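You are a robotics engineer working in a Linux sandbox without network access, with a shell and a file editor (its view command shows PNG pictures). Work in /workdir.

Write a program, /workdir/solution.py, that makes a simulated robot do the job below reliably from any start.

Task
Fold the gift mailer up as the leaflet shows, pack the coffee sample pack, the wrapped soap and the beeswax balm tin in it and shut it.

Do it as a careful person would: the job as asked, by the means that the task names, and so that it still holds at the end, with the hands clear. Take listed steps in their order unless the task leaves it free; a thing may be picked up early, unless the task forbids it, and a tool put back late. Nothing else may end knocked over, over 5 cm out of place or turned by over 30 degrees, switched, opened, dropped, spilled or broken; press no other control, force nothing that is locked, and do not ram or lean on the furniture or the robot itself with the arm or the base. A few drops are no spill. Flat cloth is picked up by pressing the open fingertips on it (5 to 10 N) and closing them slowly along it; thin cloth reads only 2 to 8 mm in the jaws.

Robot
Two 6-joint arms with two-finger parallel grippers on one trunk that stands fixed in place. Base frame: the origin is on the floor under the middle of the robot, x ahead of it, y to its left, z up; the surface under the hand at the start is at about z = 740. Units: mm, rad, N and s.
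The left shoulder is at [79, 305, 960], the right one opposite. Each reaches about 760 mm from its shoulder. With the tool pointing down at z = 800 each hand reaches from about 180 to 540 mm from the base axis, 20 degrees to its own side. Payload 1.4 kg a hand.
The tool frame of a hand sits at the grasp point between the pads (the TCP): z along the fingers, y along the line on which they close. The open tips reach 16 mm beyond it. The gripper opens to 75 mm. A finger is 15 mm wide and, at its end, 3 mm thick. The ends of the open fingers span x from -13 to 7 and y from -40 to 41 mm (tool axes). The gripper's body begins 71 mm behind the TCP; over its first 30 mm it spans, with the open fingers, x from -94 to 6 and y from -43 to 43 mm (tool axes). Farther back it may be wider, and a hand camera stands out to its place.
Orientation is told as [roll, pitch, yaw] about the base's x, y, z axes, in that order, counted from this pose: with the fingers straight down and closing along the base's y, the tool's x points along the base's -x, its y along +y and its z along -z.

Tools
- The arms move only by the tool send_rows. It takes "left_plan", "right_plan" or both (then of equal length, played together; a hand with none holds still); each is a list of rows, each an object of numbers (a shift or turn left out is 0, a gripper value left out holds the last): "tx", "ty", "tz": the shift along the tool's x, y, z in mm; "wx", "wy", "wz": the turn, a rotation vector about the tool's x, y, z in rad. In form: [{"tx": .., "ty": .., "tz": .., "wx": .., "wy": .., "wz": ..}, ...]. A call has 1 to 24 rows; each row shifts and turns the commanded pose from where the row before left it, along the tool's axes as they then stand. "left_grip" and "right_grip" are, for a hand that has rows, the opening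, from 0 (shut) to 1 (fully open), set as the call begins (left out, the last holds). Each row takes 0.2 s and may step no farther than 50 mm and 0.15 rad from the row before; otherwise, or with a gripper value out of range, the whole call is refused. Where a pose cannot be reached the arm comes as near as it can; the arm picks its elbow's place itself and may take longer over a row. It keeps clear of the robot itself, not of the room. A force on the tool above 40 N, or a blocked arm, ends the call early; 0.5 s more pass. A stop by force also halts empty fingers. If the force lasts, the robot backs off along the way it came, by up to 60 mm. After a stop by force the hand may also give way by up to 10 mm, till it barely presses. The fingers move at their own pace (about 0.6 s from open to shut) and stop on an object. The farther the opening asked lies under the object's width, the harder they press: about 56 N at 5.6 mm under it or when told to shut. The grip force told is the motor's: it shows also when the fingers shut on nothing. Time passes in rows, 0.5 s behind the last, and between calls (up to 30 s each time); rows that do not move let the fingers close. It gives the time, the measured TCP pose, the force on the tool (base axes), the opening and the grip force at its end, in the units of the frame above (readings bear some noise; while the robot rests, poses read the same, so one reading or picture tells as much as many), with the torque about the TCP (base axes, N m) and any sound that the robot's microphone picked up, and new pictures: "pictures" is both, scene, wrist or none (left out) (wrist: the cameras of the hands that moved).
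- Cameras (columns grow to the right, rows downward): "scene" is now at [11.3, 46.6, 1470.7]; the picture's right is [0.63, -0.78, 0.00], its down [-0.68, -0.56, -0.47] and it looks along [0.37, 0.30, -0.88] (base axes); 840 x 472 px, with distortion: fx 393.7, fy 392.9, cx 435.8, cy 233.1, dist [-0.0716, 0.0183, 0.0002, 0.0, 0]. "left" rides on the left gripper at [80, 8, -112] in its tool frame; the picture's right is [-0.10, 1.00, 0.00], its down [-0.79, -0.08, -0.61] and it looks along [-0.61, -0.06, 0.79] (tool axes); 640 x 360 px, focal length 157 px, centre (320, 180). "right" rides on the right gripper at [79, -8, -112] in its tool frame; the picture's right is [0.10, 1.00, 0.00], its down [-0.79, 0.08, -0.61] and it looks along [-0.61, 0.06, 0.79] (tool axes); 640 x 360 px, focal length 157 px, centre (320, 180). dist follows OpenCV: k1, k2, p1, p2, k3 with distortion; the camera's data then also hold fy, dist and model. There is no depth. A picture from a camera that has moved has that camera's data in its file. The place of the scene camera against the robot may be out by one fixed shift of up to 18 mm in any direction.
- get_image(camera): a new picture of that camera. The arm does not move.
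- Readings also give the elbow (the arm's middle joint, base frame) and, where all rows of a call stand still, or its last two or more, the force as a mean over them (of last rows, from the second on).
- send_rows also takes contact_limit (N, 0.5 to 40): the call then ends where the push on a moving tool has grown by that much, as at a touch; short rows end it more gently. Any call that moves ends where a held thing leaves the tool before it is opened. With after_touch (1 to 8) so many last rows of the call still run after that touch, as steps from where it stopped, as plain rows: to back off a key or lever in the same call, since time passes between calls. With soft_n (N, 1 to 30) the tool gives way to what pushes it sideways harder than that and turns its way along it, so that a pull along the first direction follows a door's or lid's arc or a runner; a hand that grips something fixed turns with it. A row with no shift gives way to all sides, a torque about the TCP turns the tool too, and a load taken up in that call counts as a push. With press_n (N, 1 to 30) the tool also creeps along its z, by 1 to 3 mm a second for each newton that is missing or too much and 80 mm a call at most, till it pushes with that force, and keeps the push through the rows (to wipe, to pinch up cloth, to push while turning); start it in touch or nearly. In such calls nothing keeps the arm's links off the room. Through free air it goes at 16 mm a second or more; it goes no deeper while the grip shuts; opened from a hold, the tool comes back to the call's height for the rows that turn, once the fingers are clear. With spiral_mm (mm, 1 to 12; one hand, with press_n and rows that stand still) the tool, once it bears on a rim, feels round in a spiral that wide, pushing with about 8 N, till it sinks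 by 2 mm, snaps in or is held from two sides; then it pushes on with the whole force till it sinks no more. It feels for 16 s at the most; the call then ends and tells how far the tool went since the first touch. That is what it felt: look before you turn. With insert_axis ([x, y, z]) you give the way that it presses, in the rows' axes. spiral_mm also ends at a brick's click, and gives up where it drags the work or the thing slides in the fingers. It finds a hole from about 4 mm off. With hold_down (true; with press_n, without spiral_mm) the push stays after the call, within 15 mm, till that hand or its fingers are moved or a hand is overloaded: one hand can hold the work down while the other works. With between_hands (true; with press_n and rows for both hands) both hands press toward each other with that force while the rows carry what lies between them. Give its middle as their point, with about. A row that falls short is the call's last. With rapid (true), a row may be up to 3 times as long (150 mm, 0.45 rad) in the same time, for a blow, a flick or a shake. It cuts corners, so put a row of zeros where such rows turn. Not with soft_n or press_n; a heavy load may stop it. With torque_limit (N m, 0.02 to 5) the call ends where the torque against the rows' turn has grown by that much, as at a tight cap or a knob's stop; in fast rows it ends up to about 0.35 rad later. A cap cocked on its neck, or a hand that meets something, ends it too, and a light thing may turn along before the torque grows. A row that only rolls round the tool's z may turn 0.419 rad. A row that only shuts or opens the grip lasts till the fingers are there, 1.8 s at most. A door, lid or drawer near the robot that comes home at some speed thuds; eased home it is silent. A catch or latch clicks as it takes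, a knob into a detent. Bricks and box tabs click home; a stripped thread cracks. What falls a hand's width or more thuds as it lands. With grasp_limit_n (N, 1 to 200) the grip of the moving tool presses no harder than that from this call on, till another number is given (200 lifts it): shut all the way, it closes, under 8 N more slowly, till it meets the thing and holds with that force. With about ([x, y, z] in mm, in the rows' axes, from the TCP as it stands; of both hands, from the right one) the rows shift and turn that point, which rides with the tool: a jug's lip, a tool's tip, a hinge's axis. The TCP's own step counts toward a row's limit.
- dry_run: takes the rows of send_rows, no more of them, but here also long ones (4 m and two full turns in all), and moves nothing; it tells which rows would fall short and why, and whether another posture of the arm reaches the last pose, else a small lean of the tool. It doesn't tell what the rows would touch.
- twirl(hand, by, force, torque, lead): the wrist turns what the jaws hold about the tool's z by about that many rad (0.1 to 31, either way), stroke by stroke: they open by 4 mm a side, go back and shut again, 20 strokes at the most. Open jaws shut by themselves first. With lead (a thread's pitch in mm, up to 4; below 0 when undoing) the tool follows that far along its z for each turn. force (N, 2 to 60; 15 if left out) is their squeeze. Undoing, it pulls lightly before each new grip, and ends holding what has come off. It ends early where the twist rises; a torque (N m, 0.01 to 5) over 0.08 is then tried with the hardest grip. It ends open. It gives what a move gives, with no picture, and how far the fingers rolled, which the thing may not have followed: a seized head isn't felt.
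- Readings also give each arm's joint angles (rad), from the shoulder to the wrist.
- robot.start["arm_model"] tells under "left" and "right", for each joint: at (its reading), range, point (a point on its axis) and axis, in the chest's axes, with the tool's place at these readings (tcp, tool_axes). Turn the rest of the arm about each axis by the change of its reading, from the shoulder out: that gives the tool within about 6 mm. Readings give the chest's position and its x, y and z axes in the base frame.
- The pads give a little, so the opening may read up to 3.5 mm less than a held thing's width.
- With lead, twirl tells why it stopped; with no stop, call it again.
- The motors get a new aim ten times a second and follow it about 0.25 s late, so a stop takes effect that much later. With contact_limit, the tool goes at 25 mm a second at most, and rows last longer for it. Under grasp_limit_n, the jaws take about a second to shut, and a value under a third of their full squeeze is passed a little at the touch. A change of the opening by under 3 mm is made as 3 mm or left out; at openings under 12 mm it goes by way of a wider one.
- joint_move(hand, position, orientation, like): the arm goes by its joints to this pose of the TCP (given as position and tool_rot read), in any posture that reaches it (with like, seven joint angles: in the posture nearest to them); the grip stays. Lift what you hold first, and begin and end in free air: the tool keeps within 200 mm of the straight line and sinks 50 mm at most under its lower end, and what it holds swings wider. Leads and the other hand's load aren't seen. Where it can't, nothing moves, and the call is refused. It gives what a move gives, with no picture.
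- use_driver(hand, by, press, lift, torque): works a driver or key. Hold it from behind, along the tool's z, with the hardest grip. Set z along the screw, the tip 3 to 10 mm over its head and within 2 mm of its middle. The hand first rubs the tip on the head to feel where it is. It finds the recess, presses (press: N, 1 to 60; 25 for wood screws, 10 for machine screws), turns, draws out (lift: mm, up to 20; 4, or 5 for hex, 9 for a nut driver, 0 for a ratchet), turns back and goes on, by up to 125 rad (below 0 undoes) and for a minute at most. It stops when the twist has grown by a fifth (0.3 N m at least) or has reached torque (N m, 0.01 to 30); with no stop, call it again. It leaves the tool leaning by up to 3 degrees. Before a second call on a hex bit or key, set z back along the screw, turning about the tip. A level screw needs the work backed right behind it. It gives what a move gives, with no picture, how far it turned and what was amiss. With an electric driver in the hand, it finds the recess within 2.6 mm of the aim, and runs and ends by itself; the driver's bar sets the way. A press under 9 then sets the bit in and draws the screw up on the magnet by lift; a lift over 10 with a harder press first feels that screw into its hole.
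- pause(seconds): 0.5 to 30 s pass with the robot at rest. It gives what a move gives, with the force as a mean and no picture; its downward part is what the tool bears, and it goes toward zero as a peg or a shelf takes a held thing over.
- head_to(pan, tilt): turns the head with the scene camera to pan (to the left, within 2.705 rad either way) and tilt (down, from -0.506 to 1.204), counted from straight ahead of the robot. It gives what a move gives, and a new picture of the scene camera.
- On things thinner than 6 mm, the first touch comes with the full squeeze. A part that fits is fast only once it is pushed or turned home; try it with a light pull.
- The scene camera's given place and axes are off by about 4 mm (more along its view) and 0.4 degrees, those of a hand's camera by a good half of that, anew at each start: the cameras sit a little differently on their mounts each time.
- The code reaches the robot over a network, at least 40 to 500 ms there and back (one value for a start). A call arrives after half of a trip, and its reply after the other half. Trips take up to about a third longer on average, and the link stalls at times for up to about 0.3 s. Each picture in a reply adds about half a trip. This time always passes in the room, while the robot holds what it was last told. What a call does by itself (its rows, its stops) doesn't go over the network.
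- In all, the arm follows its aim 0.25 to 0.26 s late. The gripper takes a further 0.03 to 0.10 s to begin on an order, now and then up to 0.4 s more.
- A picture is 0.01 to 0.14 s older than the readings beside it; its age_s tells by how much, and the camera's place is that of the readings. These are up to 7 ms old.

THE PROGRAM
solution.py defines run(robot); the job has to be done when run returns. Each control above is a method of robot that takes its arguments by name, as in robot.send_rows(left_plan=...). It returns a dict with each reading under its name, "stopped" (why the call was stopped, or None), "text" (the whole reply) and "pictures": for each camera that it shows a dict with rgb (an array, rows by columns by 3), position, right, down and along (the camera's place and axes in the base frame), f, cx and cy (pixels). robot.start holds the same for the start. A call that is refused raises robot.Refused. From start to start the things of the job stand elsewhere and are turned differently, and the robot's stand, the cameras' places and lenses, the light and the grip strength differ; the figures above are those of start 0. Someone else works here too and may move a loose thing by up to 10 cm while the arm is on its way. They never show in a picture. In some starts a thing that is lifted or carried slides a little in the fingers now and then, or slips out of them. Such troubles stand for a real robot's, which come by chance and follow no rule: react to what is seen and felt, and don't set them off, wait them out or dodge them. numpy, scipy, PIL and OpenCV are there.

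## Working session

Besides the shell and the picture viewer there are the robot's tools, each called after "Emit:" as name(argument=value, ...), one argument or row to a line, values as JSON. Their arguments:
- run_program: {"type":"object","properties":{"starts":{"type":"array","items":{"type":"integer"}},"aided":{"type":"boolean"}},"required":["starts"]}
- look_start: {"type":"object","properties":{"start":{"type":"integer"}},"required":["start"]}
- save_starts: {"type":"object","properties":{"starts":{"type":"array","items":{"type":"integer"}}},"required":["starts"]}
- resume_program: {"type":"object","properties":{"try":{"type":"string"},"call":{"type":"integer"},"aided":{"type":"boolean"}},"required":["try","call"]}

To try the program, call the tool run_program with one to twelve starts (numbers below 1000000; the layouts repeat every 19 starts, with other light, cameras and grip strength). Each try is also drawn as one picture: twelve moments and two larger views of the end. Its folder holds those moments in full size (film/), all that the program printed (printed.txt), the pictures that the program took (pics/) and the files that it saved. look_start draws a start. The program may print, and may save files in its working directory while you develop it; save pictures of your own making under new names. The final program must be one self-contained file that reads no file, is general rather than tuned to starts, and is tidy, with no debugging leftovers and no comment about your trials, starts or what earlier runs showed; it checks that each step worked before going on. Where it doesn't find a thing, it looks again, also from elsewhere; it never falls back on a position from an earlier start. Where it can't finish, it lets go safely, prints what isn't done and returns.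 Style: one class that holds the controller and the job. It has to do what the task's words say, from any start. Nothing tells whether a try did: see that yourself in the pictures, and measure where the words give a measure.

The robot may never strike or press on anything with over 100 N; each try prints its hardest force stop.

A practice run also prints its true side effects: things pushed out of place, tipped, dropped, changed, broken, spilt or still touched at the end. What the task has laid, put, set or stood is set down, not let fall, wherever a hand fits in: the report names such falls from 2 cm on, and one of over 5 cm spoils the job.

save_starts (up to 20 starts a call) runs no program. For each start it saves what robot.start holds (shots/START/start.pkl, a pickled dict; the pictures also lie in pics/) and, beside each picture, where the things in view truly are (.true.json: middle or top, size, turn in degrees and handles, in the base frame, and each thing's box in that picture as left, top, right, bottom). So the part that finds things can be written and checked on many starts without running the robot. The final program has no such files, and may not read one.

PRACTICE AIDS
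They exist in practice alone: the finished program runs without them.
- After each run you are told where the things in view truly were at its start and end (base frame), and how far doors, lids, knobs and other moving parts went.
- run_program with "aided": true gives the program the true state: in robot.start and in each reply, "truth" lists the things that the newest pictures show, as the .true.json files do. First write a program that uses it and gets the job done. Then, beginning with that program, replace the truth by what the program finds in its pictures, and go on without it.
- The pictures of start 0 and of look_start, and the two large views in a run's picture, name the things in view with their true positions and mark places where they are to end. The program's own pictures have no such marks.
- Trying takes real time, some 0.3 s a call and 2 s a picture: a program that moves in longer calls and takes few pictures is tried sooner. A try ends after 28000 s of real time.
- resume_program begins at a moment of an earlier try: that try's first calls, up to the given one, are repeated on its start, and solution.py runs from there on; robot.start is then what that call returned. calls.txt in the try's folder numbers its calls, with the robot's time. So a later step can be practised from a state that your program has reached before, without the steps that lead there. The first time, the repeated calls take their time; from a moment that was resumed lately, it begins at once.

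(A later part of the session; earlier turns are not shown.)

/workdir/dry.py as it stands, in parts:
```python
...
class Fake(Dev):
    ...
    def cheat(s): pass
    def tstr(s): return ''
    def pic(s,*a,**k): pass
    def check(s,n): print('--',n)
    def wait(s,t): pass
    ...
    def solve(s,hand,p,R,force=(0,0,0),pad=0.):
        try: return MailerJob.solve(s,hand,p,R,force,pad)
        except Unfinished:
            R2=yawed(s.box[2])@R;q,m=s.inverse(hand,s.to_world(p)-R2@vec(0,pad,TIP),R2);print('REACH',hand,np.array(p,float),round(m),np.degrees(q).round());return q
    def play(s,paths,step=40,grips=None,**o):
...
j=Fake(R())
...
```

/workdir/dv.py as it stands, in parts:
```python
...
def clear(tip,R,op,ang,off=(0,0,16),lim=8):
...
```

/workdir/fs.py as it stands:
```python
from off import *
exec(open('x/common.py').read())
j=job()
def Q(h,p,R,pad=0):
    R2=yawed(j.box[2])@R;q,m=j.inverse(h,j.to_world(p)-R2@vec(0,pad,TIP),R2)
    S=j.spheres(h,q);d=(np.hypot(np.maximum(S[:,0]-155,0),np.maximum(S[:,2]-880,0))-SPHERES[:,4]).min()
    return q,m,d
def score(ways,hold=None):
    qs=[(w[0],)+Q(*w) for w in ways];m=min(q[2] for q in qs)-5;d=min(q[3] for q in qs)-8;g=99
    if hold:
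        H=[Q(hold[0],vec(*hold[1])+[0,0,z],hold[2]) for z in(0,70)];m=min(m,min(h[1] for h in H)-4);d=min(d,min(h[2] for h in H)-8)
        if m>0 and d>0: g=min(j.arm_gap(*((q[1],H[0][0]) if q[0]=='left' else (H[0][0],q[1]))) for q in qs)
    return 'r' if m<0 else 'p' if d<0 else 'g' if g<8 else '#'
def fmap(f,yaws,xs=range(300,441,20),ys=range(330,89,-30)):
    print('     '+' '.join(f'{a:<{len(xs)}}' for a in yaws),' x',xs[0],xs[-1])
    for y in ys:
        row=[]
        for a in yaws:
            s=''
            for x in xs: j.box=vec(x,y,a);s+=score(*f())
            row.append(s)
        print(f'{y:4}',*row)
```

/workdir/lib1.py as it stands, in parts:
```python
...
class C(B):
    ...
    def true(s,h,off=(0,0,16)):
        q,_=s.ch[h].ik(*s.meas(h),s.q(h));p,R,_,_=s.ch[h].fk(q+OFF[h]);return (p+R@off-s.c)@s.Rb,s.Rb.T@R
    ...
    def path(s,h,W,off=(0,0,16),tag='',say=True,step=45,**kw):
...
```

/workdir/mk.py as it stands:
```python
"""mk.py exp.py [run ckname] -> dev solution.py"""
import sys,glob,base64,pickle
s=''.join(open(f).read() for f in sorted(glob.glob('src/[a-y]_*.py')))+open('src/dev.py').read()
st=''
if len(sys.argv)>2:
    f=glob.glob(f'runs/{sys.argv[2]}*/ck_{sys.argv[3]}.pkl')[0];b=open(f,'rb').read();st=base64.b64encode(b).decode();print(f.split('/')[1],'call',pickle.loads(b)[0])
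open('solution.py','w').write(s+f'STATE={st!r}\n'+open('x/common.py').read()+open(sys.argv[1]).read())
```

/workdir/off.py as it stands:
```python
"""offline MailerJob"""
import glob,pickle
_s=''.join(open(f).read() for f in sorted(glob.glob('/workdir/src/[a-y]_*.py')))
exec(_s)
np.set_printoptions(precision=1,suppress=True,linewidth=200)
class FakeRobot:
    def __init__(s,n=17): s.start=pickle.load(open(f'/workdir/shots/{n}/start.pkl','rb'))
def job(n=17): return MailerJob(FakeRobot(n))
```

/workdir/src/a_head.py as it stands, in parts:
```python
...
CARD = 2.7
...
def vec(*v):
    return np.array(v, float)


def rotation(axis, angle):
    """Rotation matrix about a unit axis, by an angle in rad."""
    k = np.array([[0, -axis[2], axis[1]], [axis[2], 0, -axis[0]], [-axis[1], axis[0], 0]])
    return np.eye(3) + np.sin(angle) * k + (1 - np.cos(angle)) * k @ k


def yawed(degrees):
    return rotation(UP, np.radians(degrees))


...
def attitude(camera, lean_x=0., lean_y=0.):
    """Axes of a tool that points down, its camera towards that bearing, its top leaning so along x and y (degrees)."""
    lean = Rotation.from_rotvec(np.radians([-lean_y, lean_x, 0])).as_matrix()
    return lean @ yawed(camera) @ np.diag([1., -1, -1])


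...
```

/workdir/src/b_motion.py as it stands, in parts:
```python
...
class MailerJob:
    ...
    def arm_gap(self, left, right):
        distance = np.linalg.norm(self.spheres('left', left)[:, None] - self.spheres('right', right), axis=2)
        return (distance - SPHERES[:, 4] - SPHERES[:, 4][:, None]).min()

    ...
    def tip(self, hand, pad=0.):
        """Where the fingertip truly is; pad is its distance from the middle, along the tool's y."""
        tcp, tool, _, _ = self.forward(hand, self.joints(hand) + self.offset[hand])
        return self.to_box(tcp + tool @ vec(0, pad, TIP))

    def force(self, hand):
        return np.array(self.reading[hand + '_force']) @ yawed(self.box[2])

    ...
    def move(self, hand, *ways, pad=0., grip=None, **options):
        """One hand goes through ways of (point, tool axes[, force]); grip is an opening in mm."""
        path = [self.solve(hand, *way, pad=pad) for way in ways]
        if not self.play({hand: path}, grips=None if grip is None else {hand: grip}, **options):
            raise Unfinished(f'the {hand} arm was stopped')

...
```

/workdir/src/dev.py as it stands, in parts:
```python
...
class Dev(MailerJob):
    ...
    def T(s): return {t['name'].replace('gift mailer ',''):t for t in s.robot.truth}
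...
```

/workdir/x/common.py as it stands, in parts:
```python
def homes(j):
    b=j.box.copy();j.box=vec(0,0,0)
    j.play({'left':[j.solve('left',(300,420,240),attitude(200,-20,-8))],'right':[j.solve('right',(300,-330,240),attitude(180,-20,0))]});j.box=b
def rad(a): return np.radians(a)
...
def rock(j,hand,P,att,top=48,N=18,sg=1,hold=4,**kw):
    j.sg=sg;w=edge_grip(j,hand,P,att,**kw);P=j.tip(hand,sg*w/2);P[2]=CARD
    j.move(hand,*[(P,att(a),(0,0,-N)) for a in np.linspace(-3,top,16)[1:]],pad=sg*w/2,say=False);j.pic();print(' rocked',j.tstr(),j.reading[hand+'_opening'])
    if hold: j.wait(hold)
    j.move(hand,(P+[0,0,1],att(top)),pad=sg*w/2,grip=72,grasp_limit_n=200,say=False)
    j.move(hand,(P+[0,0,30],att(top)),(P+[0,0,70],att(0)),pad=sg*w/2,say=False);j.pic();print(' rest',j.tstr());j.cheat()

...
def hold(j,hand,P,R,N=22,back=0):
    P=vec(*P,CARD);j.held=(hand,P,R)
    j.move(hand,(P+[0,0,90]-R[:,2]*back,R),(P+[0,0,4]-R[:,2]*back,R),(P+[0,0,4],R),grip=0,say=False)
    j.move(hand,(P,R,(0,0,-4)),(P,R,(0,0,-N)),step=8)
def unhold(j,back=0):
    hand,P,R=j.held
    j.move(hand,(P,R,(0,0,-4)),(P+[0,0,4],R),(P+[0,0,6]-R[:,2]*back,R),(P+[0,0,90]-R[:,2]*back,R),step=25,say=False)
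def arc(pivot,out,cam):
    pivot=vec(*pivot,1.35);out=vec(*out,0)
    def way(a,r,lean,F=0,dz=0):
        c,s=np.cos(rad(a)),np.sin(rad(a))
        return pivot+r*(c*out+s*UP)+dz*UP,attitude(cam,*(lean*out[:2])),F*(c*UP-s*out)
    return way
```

View /workdir/start0/pics/000_scene.png

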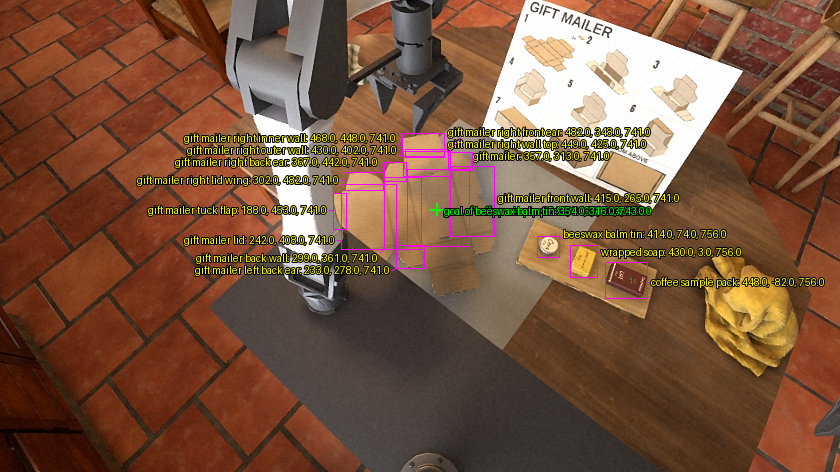

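View /workdir/runs/035_start17/film.png

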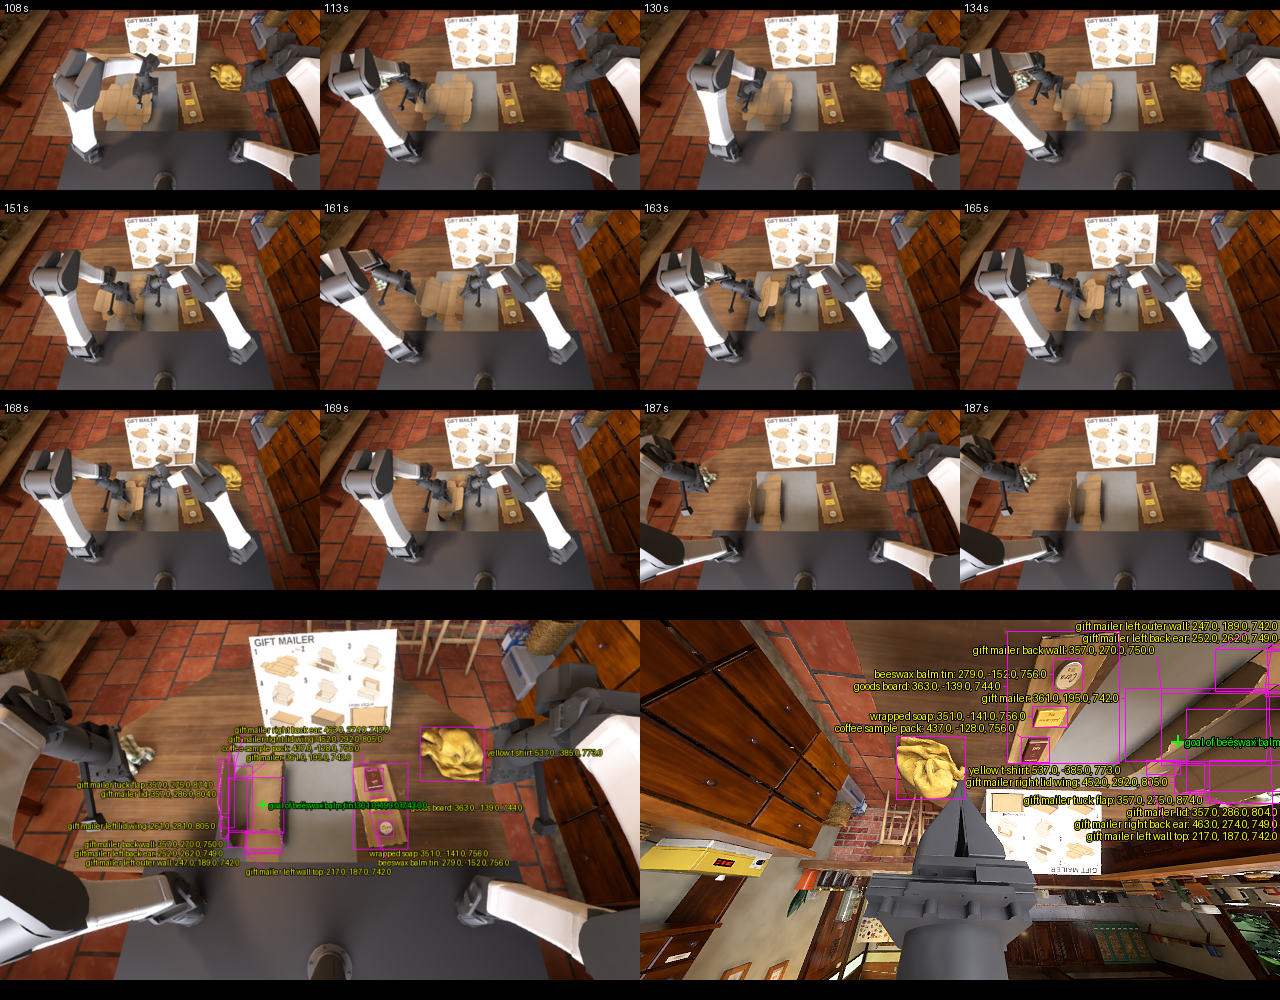

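```bash
cd /workdir && cat runs/035_start17/printed.txt && python -c "
import pickle
d=pickle.load(open('shots/17/start.pkl','rb'))
print(d['text'])
" | head -60; cat shots/17/pics/000_scene.true.json | python -c "
import json,sys
d=json.load(sys.stdin)
for t in (d if isinstance(d,list) else d['things']): print(t)
" | cut -c1-420
```

```text
54 l to [-15.   10.    2.7] at [-16.6  14.2   2.6] F [ 0.  0. 17.] op 0 gap 503 box 365,177,-1 fw=25
57 r to [ 30.  -19.6  26.9] at [ 29.1 -20.8  20. ] F [ 1. -3. 10.] op 0 gap 39 box 365,177,-1 fw=140 lfe=-11 rfe=-11
61 l to [-30.  159.6 133.1] at [-30.6 166.9 129.8] F [ 2.  4. -1.] op 0 gap 222 box 365,177,-1 fw=143 bw=32 l=14 tf=36 lfe=-14 rfe=-14
63 l to [-30.   68.7  38.4] at [-27.   69.4  55.4] F [-1.  5.  7.] op 0 gap 100 box 365,176,-1 fw=144 bw=46 l=94 tf=27 rfe=-16
65 l to [-30.   41.7  42.7] at [-26.6  42.2  55.2] F [3. 7. 5.] op 0 gap 67 box 365,175,0 fw=144 bw=51 l=115 tf=18 rfe=-16
67 l to [-30.   28.   37.7] at [-26.9  27.6  46.8] F [1. 6. 4.] op 0 gap 50 box 365,175,0 fw=144 bw=42 l=131 tf=-5 lfe=-16 rfe=-16
69 l to [-30.   19.3  31. ] at [-27.3  21.2  39.9] F [3. 7. 9.] op 0 gap 42 box 365,175,0 fw=144 bw=41 l=138 tf=-19 lfe=-16 rfe=-16
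71 l to [-30.   16.8  28.3] at [-27.5  15.1  37.9] F [-0.  5.  9.] op 0 gap 38 box 365,175,0 fw=144 bw=43 l=139 tf=-26 lfe=-17 llw=-2 rfe=-17 rlw=-2
box 365,175,0 fw=144 bw=43 l=139 tf=-25 lfe=-17 llw=-3 rfe=-17 rlw=-3 [ -0.3  -4.8 -11.4]
box 361,195,3 bw=18 l=82 tf=-3
checkpoint walls 77 box 361,195,3 bw=18 l=82 tf=-3
t: 0.0
left_position: [251.6, 109.2, 1021.0]
left_tool_rot: [0.0, -0.008, -0.002]
left_force: [-0.3, 0.2, 0.7]
left_wrist_torque: [-0.03, 0.01, -0.01]
left_opening: 74.9
left_grip_force: 0.0
left_joint angles: [0.684, 0.126, 0.0, 1.527, 1.484, 1.576, 0.681]
left_elbow: [100.9, 266.1, 1222.1]
right_position: [297.8, -151.4, 990.6]
right_tool_rot: [0.007, 0.0, -0.002]
right_force: [0.8, -0.7, -0.4]
right_wrist_torque: [0.01, 0.01, -0.02]
right_opening: 74.9
right_grip_force: 0.1
right_joint angles: [0.482, 0.175, 0.0, 1.593, 1.37, 1.566, 0.483]
right_elbow: [118.0, -269.8, 1220.0]
chest position: [0.1, -0.0, 960.0]
chest axes: [[1.0, -0.0004, 0.0], [0.0004, 1.0, 0.0], [0.0, 0.0, 1.0]]
head pan, tilt: [0.0, 1.117]
{'name': 'gift mailer', 'centre': [367.0, 133.0, 741.0], 'size': [176.0, 98.0, 3.0], 'yaw': -81.0, 'tilt': 0, 'foot_top_z': [740.0, 743.0], 'box': [337, 214, 418, 265]}
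{'name': 'coffee sample pack', 'centre': [437.0, -128.0, 756.0], 'size': [45.0, 70.0, 17.0], 'yaw': -81.0, 'tilt': 0, 'foot_top_z': [748.0, 765.0], 'box': [478, 194, 503, 224]}
{'name': 'gift mailer inside', 'top': [371.0, 134.0, 743.0], 'size': [132.0, 71.0], 'yaw': -81.0}
{'name': 'wrapped soap', 'centre': [351.0, -141.0, 756.0], 'size': [54.0, 36.0, 17.0], 'yaw': -81.0, 'tilt': 0, 'foot_top_z': [748.0, 765.0], 'box': [485, 232, 513, 253]}
{'name': 'beeswax balm tin', 'centre': [279.0, -152.0, 756.0], 'size': [40.0, 40.0, 17.0], 'yaw': -81.0, 'tilt': 0, 'foot_top_z': [748.0, 765.0], 'box': [496, 263, 516, 283]}
{'name': 'goods board', 'centre': [363.0, -139.0, 744.0], 'size': [110.0, 260.0, 8.0], 'yaw': -81.0, 'tilt': 0, 'foot_top_z': [740.0, 748.0], 'box': [463, 189, 535, 300]}
{'name': 'gift mailer front wall', 'centre': [293.0, 122.0, 741.0], 'moves': 'turns', 'axis': [-0.15, 0.99, 0.0], 'pivot': [319.0, 126.0, 741.0], 'now': 0.0, 'shut_open': [90.0, 0.0], 'box': [340, 254, 420, 288]}
{'name': 'gift mailer right inner wall', 'centre': [393.0, -39.0, 741.0], 'handles': [[396.0, -57.0, 741.0]], 'moves': 'turns', 'axis': [-0.99, -0.15, 0.0], 'pivot': [389.0, -13.0, 741.0], 'now': 0.0, 'shut_open': [90.0, 0.0], 'box': [438, 211, 466, 248]}
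{'name': 'gift mailer right front ear', 'centre': [310.0, 17.0, 741.0], 'handles': [[316.0, 2.0, 741.0]], 'moves': 'turns', 'axis': [-0.99, -0.15, 0.0], 'pivot': [304.0, 38.0, 741.0], 'now': -0.0, 'shut_open': [90.0, 0.0], 'box': [416, 252, 438, 275]}
{'name': 'gift mailer right wall top', 'centre': [389.0, -10.0, 741.0], 'moves': 'turns', 'axis': [-0.99, -0.15, 0.0], 'pivot': [388.0, -7.0, 741.0], 'now': -0.0, 'shut_open': [90.0, 0.0], 'box': [435, 213, 444, 249]}
{'name': 'gift mailer left front ear', 'centre': [278.0, 227.0, 741.0], 'handles': [[279.0, 243.0, 741.0]], 'moves': 'turns', 'axis': [0.99, 0.15, 0.0], 'pivot': [279.0, 205.0, 741.0], 'now': -0.0, 'shut_open': [90.0, 0.0], 'box': [319, 265, 341, 287]}
{'name': 'gift mailer right outer wall', 'centre': [384.0, 19.0, 741.0], 'moves': 'turns', 'axis': [-0.99, -0.15, 0.0], 'pivot': [380.0, 46.0, 741.0], 'now': -0.0, 'shut_open': [90.0, 0.0], 'box': [413, 211, 442, 254]}
{'name': 'gift mailer left outer wall', 'centre': [349.0, 247.0, 741.0], 'moves': 'turns', 'axis': [0.99, 0.15, 0.0], 'pivot': [354.0, 220.0, 741.0], 'now': -0.0, 'shut_open': [90.0, 0.0], 'box': [314, 225, 338, 266]}
{'name': 'gift mailer left wall top', 'centre': [345.0, 276.0, 741.0], 'moves': 'turns', 'axis': [0.99, 0.15, 0.0], 'pivot': [346.0, 273.0, 741.0], 'now': -0.0, 'shut_open': [90.0, 0.0], 'box': [312, 230, 314, 246]}
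{'name': 'gift mailer back wall', 'centre': [442.0, 144.0, 741.0], 'moves': 'turns', 'axis': [0.15, -0.99, 0.0], 'pivot': [415.0, 140.0, 741.0], 'now': -0.0, 'shut_open': [90.0, 0.0], 'box': [338, 196, 411, 225]}
{'name': 'gift mailer right back ear', 'centre': [456.0, 39.0, 741.0], 'handles': [[455.0, 23.0, 741.0]], 'moves': 'turns', 'axis': [-0.99, -0.15, 0.0], 'pivot': [455.0, 61.0, 741.0], 'now': 0.0, 'shut_open': [90.0, 0.0], 'box': [408, 196, 430, 214]}
```

```bash
cd /workdir && cat > x/b.py <<'E'
def walls(j):
    j.cheat()
    hold(j,'left',(-15,10),attitude(180,-5,35),N=16)
    w=arc((30,-49),(0,-1),180)
    j.move('right',w(3,75,45,dz=70),w(3,75,45),w(6,47,45),grip=0,step=25,say=False)
    j.move('right',w(20,44,45,1),w(40,43,45,2),w(60,43,45,2.5),w(80,43,45,3),w(100,43,48,4),w(120,43,52,4.5),w(135,43,56,5),step=15,say=False)
    P,R,_=w(139,42,58);j.move('right',(P,R,(0,3,-6)),(P,R,(0,4,-11)),step=10);j.pic()
    unhold(j)
    w=arc((-30,49),(0,1),180)
    j.move('left',w(1,218,40,dz=45),w(1,218,45),w(1.5,189,45),grip=0,step=25,say=False)
    j.move('left',w(10,185,45),w(30,178,45,.5),w(50,172,45,.7),w(70,166,45,1),step=25);j.pic();print(j.tstr());j.wait(2)
    j.move('left',w(50,172,45,.5),w(30,178,50),w(3,170,60),step=25,say=False);j.pic();print(j.tstr())
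    for ways in([w(4,100,60)],[w(7,42,60,.5)],[w(25,42,60,1.5),w(45,42,60,2.5)],[w(60,42,55,3),w(80,42,45,3.5),w(100,42,40,4.5)],[w(120,42,35,5),w(135,42,35,6),w(140,42,35,8)]):
        j.move('left',*ways,step=20,say=False);j.pic();print(j.tip('left')-ways[-1][0],j.force('left').round(),j.tstr())
    print(j.tip('right')-P);j.wait(8)
    j.move('left',w(125,42,35,3),w(100,42,40,1),w(70,42,45),w(55,60,45),w(45,120,45),step=25,say=False)
    w=arc((30,-49),(0,-1),180)
    j.move('right',w(135,42,56,4),w(110,43,50,1.5),w(65,43,45),w(65,110,45),step=25,say=False);homes(j);j.pic();print(j.tstr(),j.T()['front wall']['now'] if 'front wall' in j.T() else '')
def main(j):
    walls(j);j.check('walls')
E
python mk.py x/b.py 034 rocked && python dry.py
```

```text
034_start17 call 52Traceback (most recent call last):
  File "/workdir/dry.py", line 33, in <module>
    main(j)
    ~~~~^^^
  File "<string>", line 363, in main
  File "<string>", line 361, in walls
  File "<string>", line 249, in T
AttributeError: 'R' object has no attribute 'truth'
```

```bash
cd /workdir && sed -i "s/    def tstr(s): return ''/    def tstr(s): return ''\n    def T(s): return {}/" dry.py && python dry.py
```

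```text
-- walls
```

Emit:
resume_program(
  try="034_start17",
  call=52,
  aided=true,
)

```text
start 17: the program ran to its end; ended at 193 s after 28 calls; force stops 0; side effects: none; picture: runs/036_start17/film.png
truly, at the start (base frame, mm): gift mailer middle [367.0, 133.0, 741.0], turned -81.0 degrees; coffee sample pack middle [437.0, -128.0, 756.0], turned -81.0 degrees; gift mailer inside top [371.0, 134.0, 743.0], turned -81.0 degrees; wrapped soap middle [351.0, -141.0, 756.0], turned -81.0 degrees; beeswax balm tin middle [279.0, -152.0, 756.0], turned -81.0 degrees; goods board middle [363.0, -139.0, 744.0], turned -81.0 degrees; gift mailer front wall middle [293.0, 122.0, 741.0], turned to 0.0 degrees (shut 90.0, open 0.0); gift mailer right inner wall middle [393.0, -39.0, 741.0], turned to 0.0 degrees (shut 90.0, open 0.0); gift mailer right front ear middle [310.0, 17.0, 741.0], turned to -0.0 degrees (shut 90.0, open 0.0); gift mailer right wall top middle [389.0, -10.0, 741.0], turned to -0.0 degrees (shut 90.0, open 0.0); gift mailer left front ear middle [278.0, 227.0, 741.0], turned to -0.0 degrees (shut 90.0, open 0.0); gift mailer right outer wall middle [384.0, 19.0, 741.0], turned to -0.0 degrees (shut 90.0, open 0.0); gift mailer left outer wall middle [349.0, 247.0, 741.0], turned to -0.0 degrees (shut 90.0, open 0.0); gift mailer left wall top middle [345.0, 276.0, 741.0], turned to -0.0 degrees (shut 90.0, open 0.0); gift mailer back wall middle [442.0, 144.0, 741.0], turned to -0.0 degrees (shut 90.0, open 0.0); gift mailer right back ear middle [456.0, 39.0, 741.0], turned to 0.0 degrees (shut 90.0, open 0.0)
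truly, at the end (base frame, mm): gift mailer middle [363.0, 191.0, 742.0], turned 3.0 degrees; coffee sample pack middle [437.0, -128.0, 756.0], turned -81.0 degrees; gift mailer inside top [363.0, 195.0, 743.0], turned 3.0 degrees; wrapped soap middle [351.0, -141.0, 756.0], turned -81.0 degrees; beeswax balm tin middle [279.0, -152.0, 756.0], turned -81.0 degrees; gift mailer tuck flap middle [359.0, 268.0, 908.0], turned to 25.3 degrees (shut 90.0, open 0.0); gift mailer left lid wing middle [264.0, 257.0, 840.0], turned to 0.1 degrees (shut 90.0, open 0.0); gift mailer lid middle [359.0, 262.0, 839.0], turned to -0.8 degrees (shut 90.0, open 0.0); gift mailer right lid wing middle [455.0, 266.0, 840.0], turned to 0.0 degrees (shut 90.0, open 0.0); gift mailer left back ear middle [254.0, 240.0, 766.0], turned to -1.2 degrees (shut 90.0, open 0.0); gift mailer back wall middle [360.0, 245.0, 768.0], turned to 77.6 degrees (shut 90.0, open 0.0); goods board middle [363.0, -139.0, 744.0], turned -81.0 degrees; gift mailer right back ear middle [466.0, 250.0, 766.0], turned to -1.2 degrees (shut 90.0, open 0.0); yellow t-shirt middle [537.0, -385.0, 773.0], its own corners (two of the hem, then the upper outer ends) [[540.0, -451.0, 741.0], [542.0, -395.0, 741.0], [635.0, -357.0, 741.0], [459.0, -443.0, 746.0]], the middle of its top edge [543.0, -303.0, 742.0], 20% lying open; gift mailer left outer wall middle [248.0, 185.0, 741.0], turned to 0.0 degrees (shut 90.0, open 0.0); gift mailer left wall top middle [218.0, 184.0, 741.0], turned to 0.0 degrees (shut 90.0, open 0.0)
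truly, parts that move: gift mailer front wall turns from 90 (shut) to 0 (open) degrees: 0 at the start, 0 to 143.2 on the way, 85.5 at the end; gift mailer right inner wall turns from 90 (shut) to 0 (open) degrees: 0 at the start, 0 to 0 on the way, -0 at the end; gift mailer right front ear turns from 90 (shut) to 0 (open) degrees: -0 at the start, -14.1 to 0.1 on the way, -1 at the end; gift mailer right wall top turns from 90 (shut) to 0 (open) degrees: -0 at the start, -0 to 0.1 on the way, 0.1 at the end; gift mailer left front ear turns from 90 (shut) to 0 (open) degrees: -0 at the start, -14.1 to -0 on the way, -1 at the end; gift mailer right outer wall turns from 90 (shut) to 0 (open) degrees: -0 at the start, -0 to 0.1 on the way, -0 at the end; gift mailer left outer wall turns from 90 (shut) to 0 (open) degrees: -0 at the start, -0 to -0 on the way, 0 at the end; gift mailer left wall top turns from 90 (shut) to 0 (open) degrees: -0 at the start, -0 to -0 on the way, 0 at the end
54 l to [-15.   10.    2.7] at [-16.5  14.4   2.7] F [-0. -0. 16.] op 0 gap 503 box 365,177,-1 fw=25
57 r to [ 30.  -17.3  28.9] at [ 30.2 -17.8  24.1] F [-2. -4.  9.] op 0 gap 43 box 365,177,-1 fw=139 lfe=-8 rfe=-8
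61 l to [-30.  105.8 157.3] at [-32.5 108.  157.4] F [2. 3. 0.] op 0 gap 172 box 365,177,-1 fw=141 bw=56 l=13 tf=34 lfe=-9 rfe=-9
box 365,177,-1 fw=141 bw=56 l=13 tf=34 lfe=-9 rfe=-9
box 365,177,-1 fw=141 bw=27 tf=27 lfe=-10 rfe=-10
[-3.1  1.7 -2.1] [ 3.  3. -3.] box 365,177,-1 fw=141 bw=27 tf=27 rfe=-10
[-2.8 -0.5 -0.6] [ 2.  4. -4.] box 365,177,-1 fw=142 bw=39 l=3 tf=27 rfe=-11
[-3.  -3.1  1.3] [ 1.  3. -4.] box 365,177,-1 fw=142 bw=51 l=3 tf=27 rfe=-12
[-4.8  2.4 -3.1] [ 1.  5. -1.] box 364,175,0 fw=143 bw=97 lfe=-14 rfe=-14
[-3.8  4.1  0.3] [-0.  7.  6.] box 364,175,0 fw=143 bw=136 l=-2 tf=26 lbe=-2 rfe=-14 rbe=-2
[-0.6 -2.2 -7.7]
box 363,191,3 bw=78 tf=25 
checkpoint walls 80 box 363,191,3 bw=78 tf=25
```

```bash
cd /workdir
cat > t2.py <<'E'
from fs import *
import json
def side(s,what):
    h,o=('right','left') if s>0 else ('left','right')
    A=lambda lx,ly: attitude(270,s*lx,-ly)
    W={'rock':[(h,vec(s*170,-15,3),A(3,20)),(h,vec(s*170,-15,50),A(3,20)),(h,vec(s*160,-15,20),A(-38,20))],
       'ears':[(h,vec(s*122,-64,25),A(20,20)),(h,vec(s*55,-24,26),A(10,20)),(h,vec(s*122,72,25),A(35,30)),(h,vec(s*55,28,26),A(15,35)),(h,vec(s*122,72,70),A(35,30))],
       'roll':[(h,vec(s*222,0,5),A(40,20)),(h,vec(s*185,0,5),A(40,20)),(h,vec(s*120,0,90),A(35,25)),(h,vec(s*72,0,60),A(22,30)),(h,vec(s*75,0,15),A(0,30)),(h,vec(s*85,0,80),A(0,30))]}
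    ways=sum((W[k] for k in what.split()),[])
    return lambda:(ways,None if what=='rock' else (o,(0,0,3),A(-35,15)))
for s in(1,-1):
    for what in('rock','ears roll'):
        print(s,what);fmap(side(s,what),(-50,-65,-80,-95,-110,-125),range(300,481,20),range(300,29,-30))
for n in range(19):
    T=json.load(open(f'shots/{n}/pics/000_scene.true.json'));T=T if isinstance(T,list) else T['things']
    for t in T:
        if t['name']=='goods board':
            c=np.array(t['centre'][:2]);R=yawed(t['yaw'])[:2,:2];P=np.array([c+R@(np.array(t['size'][:2])/2*(a,b)) for a in(1,-1) for b in(1,-1)]);P=P[np.argsort(-P[:,1])]
            print(n,P[:3].round().astype(int).tolist())
E
python t2.py
```

```text
1 rock
     -50        -65        -80        -95        -110       -125        x 300 480
 300 rrrrrrrrrr rrrrrrrrrr rrrrrrrrrr rrrrrrrrrr rrrrrrrrrr rrrrrrrrrr
 270 rrrrrrrrrr rrrrrrrrrr rrrrrrrrrr rrrrrrrrrr rrrrrrrrrr rrrrrrrrrr
 240 rrrrrrrrrr rrrrrrrrrr rrrrrrrrrr rrrrrrrrrr rrrrrrrrrr rrrrrrrrrr
 210 ###rrrrrrr #rrrrrrrrr rrrrrrrrrr rrrrrrrrrr rrrrrrrrrr rrrrrrrrrr
 180 ######rrrr #####rrrrr ##rrrrrrrr rrrrrrrrrr rrrrrrrrrr rrrrrrrrrr
 150 #######rrr #######rrr ######rrrr rrrrrrrrrr rrrrrrrrrr rrrrrrrrrr
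 120 ########rr #########r ########rr pp###rrrrr rrrrrrrrrr rrrrrrrrrr
  90 #########r ########## ########## pp######rr ppprrrrrrr rrrrrrrrrr
  60 ########## ########## ########## pp######## pppp##rrrr pprrrrrrrr
  30 ########## ########## ########## pp######## pppp#####r ppppprrrrr
1 ears roll
     -50        -65        -80        -95        -110       -125        x 300 480
 300 rrrrrrrrrr rrrrrrrrrr rrrrrrrrrr rrrrrrrrrr rrrrrrrrrr rrrrrrrrrr
 270 rrrrrrrrrr pggrrrrrrr ppgrrrrrrr pprrrrrrrr rrrrrrrrrr rrrrrrrrrr
 240 prrrrrrrrr pggggrrrrr ppggggrrrr ppppprrrrr ppprrrrrrr rrrrrrrrrr
 210 pgrrrrrrrr pggggggrrr ppggggggrr pppppgggrr pppppprrrr rrrrrrrrrr
 180 pggrrrrrrr pggggggrrr ppgggggggg pppppggggg ppppppgggr pppppprrrr
 150 pgggrrrrrr pgggggggrr ppgggggggg pppppggggg rpppppgggg ppppppppgr
 120 pgggrrrrrr pggggggggr ppgggggggg pppppggggg rrppppgggg rrrpppppgg
  90 pgggrrrrrr pggggggggr ppgggggggg pppppggggg rrrpppgggg rrrrrpppgg
  60 pgggrrrrrr pggggggggr ppgggggggg pppppggggg rrrrppgggg rrrrrrrpgg
  30 pgggrrrrrr pggggggggr ppgggggggg pppppggggg rrrrppgggg rrrrrrrpgg
-1 rock
     -50        -65        -80        -95        -110       -125        x 300 480
 300 ppppp##### pppp###### ppp####### p######### ########## ##########
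 270 rrppp##### pppp###### ppp####### p######### ########## ##########
 240 rrppp##### pppp###### ppp####### p######### ########## ##########
 210 rrrpp##### rppp###### ppp####### p######### ########## ##########
 180 rrrpp##### rppp###### ppp####### p######### ########## ##########
 150 rrppp##### rppp###### ppp####### p######### ########## ##########
 120 rpppp##### rppp###### ppp####### p######### ########## ##########
  90 ppppp##### pppp###### ppp####### p######### ########## ##########
  60 ppppp##### pppp###### ppp####### p######### ########## ##########
  30 ppppp####r pppp###### ppp####### p######### ########## ##########
-1 ears roll
     -50        -65        -80        -95        -110       -125        x 300 480
 300 rrrrrrrrrr rrrrrrrrrr pprrrrrrrr pppgrrrrrr rrrrrrrrrr rrrrrrrrrr
 270 rrrrrrrrrr pprrrrrrrr pppprrrrrr pppgggrrrr pgrrrrrrrr rrrrrrrrrr
 240 rrrrrrrrrr rrpprrrrrr pppppgrrrr pppgggggrr pgggrrrrrr rrrrrrrrrr
 210 rrrrrrrrrr rrrpprrrrr pppppgggrr pppggggggr pggggrrrrr rrrrrrrrrr
 180 rrrrrrrrrr rrrrppgrrr rppppggggr pppggggggg pggggggrrr pgrrrrrrrr
 150 rrrrrrrrrr rrrrppggrr rppppggggg pppggggggg pgggggggrr pggrrrrrrr
 120 rrrrrrrrrr rrrpppgggr rrpppggggg pppggggggg pgggggggrr pgggrrrrrr
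  90 rrrrrrrrrr rrrpppgggg rppppggggg pppggggggg pggggggggr pgggrrrrrr
  60 rrrrrrrrrr rrrrppgggg rppppggggg pppggggggg pggggggggr pggggrrrrr
  30 rrrrrrrrrr rrrrrpgggg pppppggggg pppggggggg pggggggggg pggggrrrrr
2 [[350, -55], [460, -59], [340, -315]]
4 [[369, -26], [259, -30], [379, -286]]
5 [[570, -175], [310, -189], [576, -285]]
9 [[309, -65], [259, -163], [541, -183]]
13 [[511, -228], [251, -232], [513, -338]]
15 [[505, -120], [247, -151], [519, -229]]
16 [[530, -146], [270, -164], [538, -256]]
17 [[483, -64], [226, -105], [500, -173]]
18 [[326, 75], [424, 23], [204, -155]]
```

```bash
cd /workdir && cat > t2.py <<'E'
from fs import *
import dv,sys
def best(h,p,Rs,H):
    b='r'
    for R in Rs:
        q,m,d=Q(h,p,R)
        if m<5: continue
        if d<17: b=max(b,'p',key='rpg#'.index);continue
        if H is not None and j.arm_gap(*((q,H) if h=='left' else (H,q)))<8: b='g';continue
        return '#'
    return b
def side(s,what):
    h,o=('right','left') if s>0 else ('left','right')
    A=lambda lx,lys: [attitude(270,s*lx,-ly) for ly in lys]
    W={'ears':[(vec(s*122,-64,25),A(20,(0,10,20,30))),(vec(s*55,-24,26),A(10,(15,25))),(vec(s*122,72,25),A(35,(20,30,40))),(vec(s*55,28,26),A(15,(30,40)))],
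       'roll':[(vec(s*218,0,5),A(35,(0,10,20,30))),(vec(s*185,0,5),A(35,(0,10,20,30))),(vec(s*120,0,90),A(35,(15,25,35))),(vec(s*72,0,60),A(22,(20,30,38))),(vec(s*75,0,15),A(0,(22,30,38)))]}
    ways=sum((W[k] for k in what.split()),[])
    res='r'
    for cam,lx,ly in((0,40,0),(-25,36,15),(20,38,-10)):
        R=attitude(90+s*(90-cam),-s*lx,-ly)
        H,m,d=Q(o,vec(-s*20,0,3),R)
        if m<5 or d<30: continue
        r=min((best(h,p,Rs,H) for p,Rs in ways),key='rpg#'.index)
        res=max(res,r,key='rpg#'.index)
        if res=='#': break
    return res
def fm(f,yaws,xs,ys):
    print('     '+' '.join(f'{a:<{len(xs)}}' for a in yaws),' x',xs[0],xs[-1])
    for y in ys:
        row=[]
        for a in yaws:
            t=''
            for x in xs: j.box=vec(x,y,a);t+=f()
            row.append(t)
        print(f'{y:4}',*row)
if __name__=='__main__':
  for s in(1,-1):
    for what in('ears','roll'):
        print(s,what);fm(lambda:side(s,what),(-35,-50,-65,-80,-95,-110,-125),range(300,481,20),range(300,59,-30))
E
python t2.py; cat lay.py | head -30
```

```text
1 ears
     -35        -50        -65        -80        -95        -110       -125        x 300 480
 300 rrrrrrrrrr #rrrrrrrrr g##rrrrrrr ppgrrrrrrr prrrrrrrrr rrrrrrrrrr rrrrrrrrrr
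 270 rrrrrrrrrr ###rrrrrrr #####rrrrr pgggggrrrr pppggrrrrr pprrrrrrrr rrrrrrrrrr
 240 rrrrrrrrrr ####rrrrrr #######rrr pg######rr pppgggggrr ppppggrrrr pppprrrrrr
 210 rrrrrrrrrr #####rrrrr #########r pg######## pppggggggg ppppgggggr pppppggrrr
 180 r#rrrrrrrr ######rrrr ########## pg######## pppggggggg ppppgggggg pppppggggr
 150 r##rrrrrrr #######rrr ########## pg######## ppp####### ppppgggggg pppppggggg
 120 r###rrrrrr #######rrr ########## pg######## ppp####### ppppgggggg pppppggggg
  90 r###rrrrrr ########rr ########## pg######## ppp####### ppppgggggg pppppggggg
  60 r####rrrrr ########rr ########## pg######## ppp####### pppp##gggg pppppggggg
1 roll
     -35        -50        -65        -80        -95        -110       -125        x 300 480
 300 rrrrrrrrrr g##rrrrrrr ####rrrrrr pp#rrrrrrr rrrrrrrrrr rrrrrrrrrr rrrrrrrrrr
 270 rrrrrrrrrr g###rrrrrr #######rrr p#####rrrr ppp#rrrrrr rrrrrrrrrr rrrrrrrrrr
 240 rrrrrrrrrr g####rrrrr #########r p########r pp#####rrr ppprrrrrrr rrrrrrrrrr
 210 rrrrrrrrrr g####rrrrr ########## p######### pp######## pppp###rrr pppprrrrrr
 180 rrrrrrrrrr g#####rrrr ########## p######### pp######## pppp###### ppppppprrr
 150 rrrrrrrrrr g#####rrrr ########## p######### pp######## pppp###### ppppppp##r
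 120 rgrrrrrrrr g#####rrrr ########## p######### pp######## pppp###### ppppppp###
  90 rgrrrrrrrr g######rrr ########## p######### pp######## pppp###### prrpppp###
  60 rgrrrrrrrr g######rrr ########## p######### pp######## pppp###### rrrpppp###
-1 ears
     -35        -50        -65        -80        -95        -110       -125        x 300 480
 300 rrrrrrrrrr rrrrrrrrrr pprrrrrrrr ppprrrrrrr ppggrrrrrr ggggrrrrrr gggggrrrrr
 270 rrrrrrrrrr rprrrrrrrr pppprrrrrr pppgggrrrr ppgggggrrr gggggggrrr gggggggrrr
 240 rrrrrrrrrr rpprrrrrrr pppppgrrrr pppggggrrr ppgggggggr gggggggggr ggggggggrr
 210 rrrrrrrrrr rpppprrrrr pppppggrrr pppggggggr ppgggggggg gggggggggg ggggggggrr
 180 rrrrrrrrrr rrpppprrrr pppppggggr pppggggggg ppgggggggg gggggggggg gggggggggr
 150 rrrrrrrrrr rrppppggrr pppppggggg pppggggggg ppgggggggg gggggggggg gggggggggr
 120 rrrrrprrrr rrppppgggr pppppggggg pppggggggg ppgggggggg gggggggggg gggggggggg
  90 rrrrrpgrrr rrppppgggr pppppggggg pppggggggg ppgggggggg gggggggggg gggggggggg
  60 rrrrppggrr rrppppgggg pppppggggg pppggggggg ppgggggggg gggggggggg gggggggggg
-1 roll
     -35        -50        -65        -80        -95        -110       -125        x 300 480
 300 rrrrrrrrrr rrrrrrrrrr pprrrrrrrr ppgrrrrrrr pg##rrrrrr ####rrrrrr rrrrrrrrrr
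 270 rrrrrrrrrr pprrrrrrrr pppprrrrrr pp####rrrr pg#####rrr ######rrrr #rrrrrrrrr
 240 rrrrrrrrrr ppprrrrrrr ppppp#rrrr pp#####rrr pg#######r ########rr ###rrrrrrr
 210 rrrrrrrrrr ppppprrrrr ppppp##rrr pp#######r pg######## #########r ####rrrrrr
 180 rrrrrrrrrr pppppprrrr ppppp####r pp######## pg######## ########## #####rrrrr
 150 rrrrrrrrrr rrpppppprr ppppp##### pp######## pg######## ########## ######rrrr
 120 rrrrrrrrrr rrpppppp#r ppppp##### pp######## pg######## ########## #######rrr
  90 rrrrrrrrrr rrrppppp#r ppppp##### pp######## pg######## ########## #######rrr
  60 rrrrrrrrrr rrrrpppp## ppppp##### pp######## pg######## ########## ########rr
import json,glob,pickle,numpy as np,cv2
from cam import *;from mont import mont
from fit0 import HALF
H=np.array([p for p in HALF[:-3] if p]);OUT=np.r_[H,(H*[-1,1])[::-1]]
ims=[]
for s in range(19):
    st=pickle.load(open(f'shots/{s}/start.pkl','rb'));p=st['pictures']['scene']
    T={t['name']:t for f in glob.glob(f'shots/{s}/pics/*.true.json') for t in json.load(open(f))['things']}
    res=4;im=np.ascontiguousarray(topview(p,(0,0),-np.pi/2,(-700,560,60,900),res,740)[...,::-1])
    f=lambda P:np.c_[(700-P[:,1])/res,(900-P[:,0])/res].astype(np.int32)
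    def poly(t,P,c):
        a=np.radians(t['yaw']);R=np.array([[np.cos(a),-np.sin(a)],[np.sin(a),np.cos(a)]]);cv2.polylines(im,[f(P@R.T+t['centre'][:2])],True,c,1)
    if 'gift mailer' in T: poly(T['gift mailer'],OUT,(0,255,0))
    if 'goods board' in T: poly(T['goods board'],np.array([[-55,-130],[55,-130],[55,130],[-55,130]]),(255,0,255))
    for y in(300,-300,0): cv2.circle(im,tuple(f(np.array([[60 if y else 380,y]]))[0]),3,(0,0,255),-1)
    ims.append(im)
mont(ims,'v/a.png',5,1,range(19))
```

```bash
cd /workdir && cat >> x/common.py <<'E'
def carry(j,goal,hand='left',cam=180):
    j.cheat();a=j.angles['front wall'] if j.angles['front wall']>60 else 86
    P=arc((-35 if cam==180 else 35,-49),(0,-1),0)(a,24,0)[0];R=attitude(cam,0,a-90)
    j.move(hand,(P+[0,0,190],R),(P+[0,0,50],R),(P,R),grip=40,say=False)
    j.move(hand,(P,R),grip=0,grasp_limit_n=25,say=False);j.wait(.8);print('pinch',j.reading[hand+'_opening'])
    b0=j.box.copy();path=[]
    for f in np.linspace(0,1,8):
        j.box=b0+f*(np.array(goal)-b0);path.append(j.solve(hand,P+[0,0,3*(f<1)],R))
    j.play({hand:path},step=25)
    j.move(hand,(P,R),grip=40,grasp_limit_n=200,say=False);j.move(hand,(P+[0,0,60],R),(P+[0,-30,190],R),say=False)
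def hands(s): return ('right','left') if s>0 else ('left','right')
def A(s,lx,ly): return attitude(270,s*lx,-ly)
def rock_side(j,s,hand,top=40):
    j.cheat()
    # tool y is along -x of the box when the camera looks to the front
    sg=-1 if (A(s,0,0)[:,1]@vec(s,0,0))>0 else 1
    rock(j,hand,vec(s*141.5,-18,CARD),lambda a:rotation(vec(0,1,0),-s*rad(a))@A(s,0,15),top=top,sg=sg,w=68,hold=3)
E
cat > x/c.py <<'E'
def main(j):
    j.angles['front wall']=85.5
    carry(j,(380,210,-80));homes(j);j.pic();print(j.tstr());j.check('B')
    rock_side(j,1,'left');rock_side(j,-1,'left');homes(j);j.pic();print(j.tstr());j.check('rocked')
E
python mk.py x/c.py 036 walls && python dry.py && python - <<'E'
from fs import *
import dv
ang={'front wall':86,'back wall':80,'tuck flap':25}
for s in(1,-1):
  for a in(-3,20,40):
    R=rotation(vec(0,1,0),-s*rad(a))@A(s,0,15);sg=-1 if (A(s,0,0)[:,1]@vec(s,0,0))>0 else 1
    print(s,a,dv.clear(vec(s*141.5,-18,3),R,52,ang,off=(0,sg*26,16)))
E
```

```text
036_start17 call 80
-- B
GUARD ['left'] [array([-143.7,  -67.7,  -12.7])] arm 472 platform -6
-- rocked
1 -3 {'right lid wing': (8, 'finger'), 'right outer wall': (-1, 'tip'), 'right wall top': (-1, 'tip'), 'right inner wall': (-1, 'tip')}
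1 20 {'right lid wing': (5, 'finger'), 'right outer wall': (-1, 'tip'), 'right wall top': (-1, 'tip'), 'right inner wall': (5, 'tip')}
1 40 {'front wall': (5, 'finger'), 'back wall': (1, 'finger'), 'lid': (1, 'finger'), 'right lid wing': (4, 'finger'), 'right outer wall': (-1, 'tip'), 'right wall top': (-1, 'tip'), 'right inner wall': (4, 'tip')}
-1 -3 {'left lid wing': (8, 'finger'), 'left outer wall': (-1, 'tip'), 'left wall top': (-1, 'tip'), 'left inner wall': (-1, 'tip')}
-1 20 {'left lid wing': (5, 'finger'), 'left outer wall': (-1, 'tip'), 'left wall top': (-1, 'tip'), 'left inner wall': (5, 'tip')}
-1 40 {'front wall': (5, 'finger'), 'back wall': (1, 'finger'), 'lid': (1, 'finger'), 'left lid wing': (4, 'finger'), 'left outer wall': (-1, 'tip'), 'left wall top': (-1, 'tip'), 'left inner wall': (4, 'tip')}
```

```bash
cd /workdir && sed -i 's/vec(s\*141.5,-18,CARD),lambda a:rotation(vec(0,1,0),-s\*rad(a))@A(s,0,15)/vec(s*141.5,-31,CARD),lambda a:rotation(vec(0,1,0),-s*rad(a))@A(s,0,8)/' x/common.py && sed -i 's/(380,210,-80)/(390,210,-82)/' x/c.py && python mk.py x/c.py 036 walls && python dry.py
```

```text
036_start17 call 80
-- B
-- rocked
```

Emit:
resume_program(
  try="036_start17",
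  call=80,
  aided=true,
)

```text
start 17: the program ran to its end; ended at 267 s after 31 calls; force stops 0; side effects: none; picture: runs/037_start17/film.png
truly, at the start (base frame, mm): gift mailer middle [367.0, 133.0, 741.0], turned -81.0 degrees; coffee sample pack middle [437.0, -128.0, 756.0], turned -81.0 degrees; gift mailer inside top [371.0, 134.0, 743.0], turned -81.0 degrees; wrapped soap middle [351.0, -141.0, 756.0], turned -81.0 degrees; beeswax balm tin middle [279.0, -152.0, 756.0], turned -81.0 degrees; goods board middle [363.0, -139.0, 744.0], turned -81.0 degrees; gift mailer front wall middle [293.0, 122.0, 741.0], turned to 0.0 degrees (shut 90.0, open 0.0); gift mailer right inner wall middle [393.0, -39.0, 741.0], turned to 0.0 degrees (shut 90.0, open 0.0); gift mailer right front ear middle [310.0, 17.0, 741.0], turned to -0.0 degrees (shut 90.0, open 0.0); gift mailer right wall top middle [389.0, -10.0, 741.0], turned to -0.0 degrees (shut 90.0, open 0.0); gift mailer left front ear middle [278.0, 227.0, 741.0], turned to -0.0 degrees (shut 90.0, open 0.0); gift mailer right outer wall middle [384.0, 19.0, 741.0], turned to -0.0 degrees (shut 90.0, open 0.0); gift mailer left outer wall middle [349.0, 247.0, 741.0], turned to -0.0 degrees (shut 90.0, open 0.0); gift mailer left wall top middle [345.0, 276.0, 741.0], turned to -0.0 degrees (shut 90.0, open 0.0); gift mailer back wall middle [442.0, 144.0, 741.0], turned to -0.0 degrees (shut 90.0, open 0.0); gift mailer right back ear middle [456.0, 39.0, 741.0], turned to 0.0 degrees (shut 90.0, open 0.0)
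truly, at the end (base frame, mm): gift mailer middle [390.0, 212.0, 742.0], turned -82.0 degrees; coffee sample pack middle [437.0, -128.0, 756.0], turned -81.0 degrees; gift mailer inside top [394.0, 212.0, 743.0], turned -82.0 degrees; wrapped soap middle [351.0, -141.0, 756.0], turned -81.0 degrees; beeswax balm tin middle [279.0, -152.0, 756.0], turned -81.0 degrees; gift mailer left lid wing middle [458.0, 319.0, 836.0], turned to 0.1 degrees (shut 90.0, open 0.0); gift mailer left front ear middle [324.0, 309.0, 766.0], turned to -1.0 degrees (shut 90.0, open 0.0); gift mailer left inner wall middle [365.0, 383.0, 749.0], turned to 17.7 degrees (shut 90.0, open 0.0); gift mailer left wall top middle [369.0, 355.0, 742.0], turned to -0.8 degrees (shut 90.0, open 0.0); gift mailer left outer wall middle [373.0, 326.0, 742.0], turned to 0.1 degrees (shut 90.0, open 0.0); gift mailer left back ear middle [432.0, 325.0, 765.0], turned to -1.2 degrees (shut 90.0, open 0.0); gift mailer tuck flap middle [486.0, 226.0, 903.0], turned to 25.8 degrees (shut 90.0, open 0.0); gift mailer lid middle [472.0, 224.0, 836.0], turned to -0.7 degrees (shut 90.0, open 0.0); gift mailer front wall middle [339.0, 204.0, 768.0], turned to 85.0 degrees (shut 90.0, open 0.0); goods board middle [363.0, -139.0, 744.0], turned -81.0 degrees; gift mailer back wall middle [447.0, 220.0, 767.0], turned to 70.4 degrees (shut 90.0, open 0.0)
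truly, parts that move: gift mailer front wall turns from 90 (shut) to 0 (open) degrees: 0 at the start, 0 to 143.2 on the way, 85 at the end; gift mailer right inner wall turns from 90 (shut) to 0 (open) degrees: 0 at the start, 0 to 42.4 on the way, 16.1 at the end; gift mailer right front ear turns from 90 (shut) to 0 (open) degrees: -0 at the start, -14.1 to 0.1 on the way, -1 at the end; gift mailer right wall top turns from 90 (shut) to 0 (open) degrees: -0 at the start, -1.3 to 0.1 on the way, -0.9 at the end; gift mailer left front ear turns from 90 (shut) to 0 (open) degrees: -0 at the start, -14.1 to -0 on the way, -1 at the end; gift mailer right outer wall turns from 90 (shut) to 0 (open) degrees: -0 at the start, -0.2 to 0.9 on the way, 0.1 at the end; gift mailer left outer wall turns from 90 (shut) to 0 (open) degrees: -0 at the start, -0.1 to 0.2 on the way, 0.1 at the end; gift mailer left wall top turns from 90 (shut) to 0 (open) degrees: -0 at the start, -0.8 to -0 on the way, -0.8 at the end
pinch 2.5
box 391,211,-82 fw=85 bw=77 tf=25
checkpoint B 88 box 391,211,-82 fw=85 bw=77 tf=25
edge grip 43.6 16.3
 rocked box 391,206,-82 fw=85 bw=72 tf=26 riw=42 43.6
 rest box 390,207,-82 fw=85 bw=72 tf=26 riw=16
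edge grip 46.4 15.8
 rocked box 390,213,-82 fw=85 bw=70 tf=26 liw=42 46.4
 rest box 390,212,-82 fw=85 bw=70 tf=26 liw=18
box 390,212,-82 fw=85 bw=70 tf=26 liw=18
checkpoint rocked 111 box 390,212,-82 fw=85 bw=70 tf=26 liw=18
```

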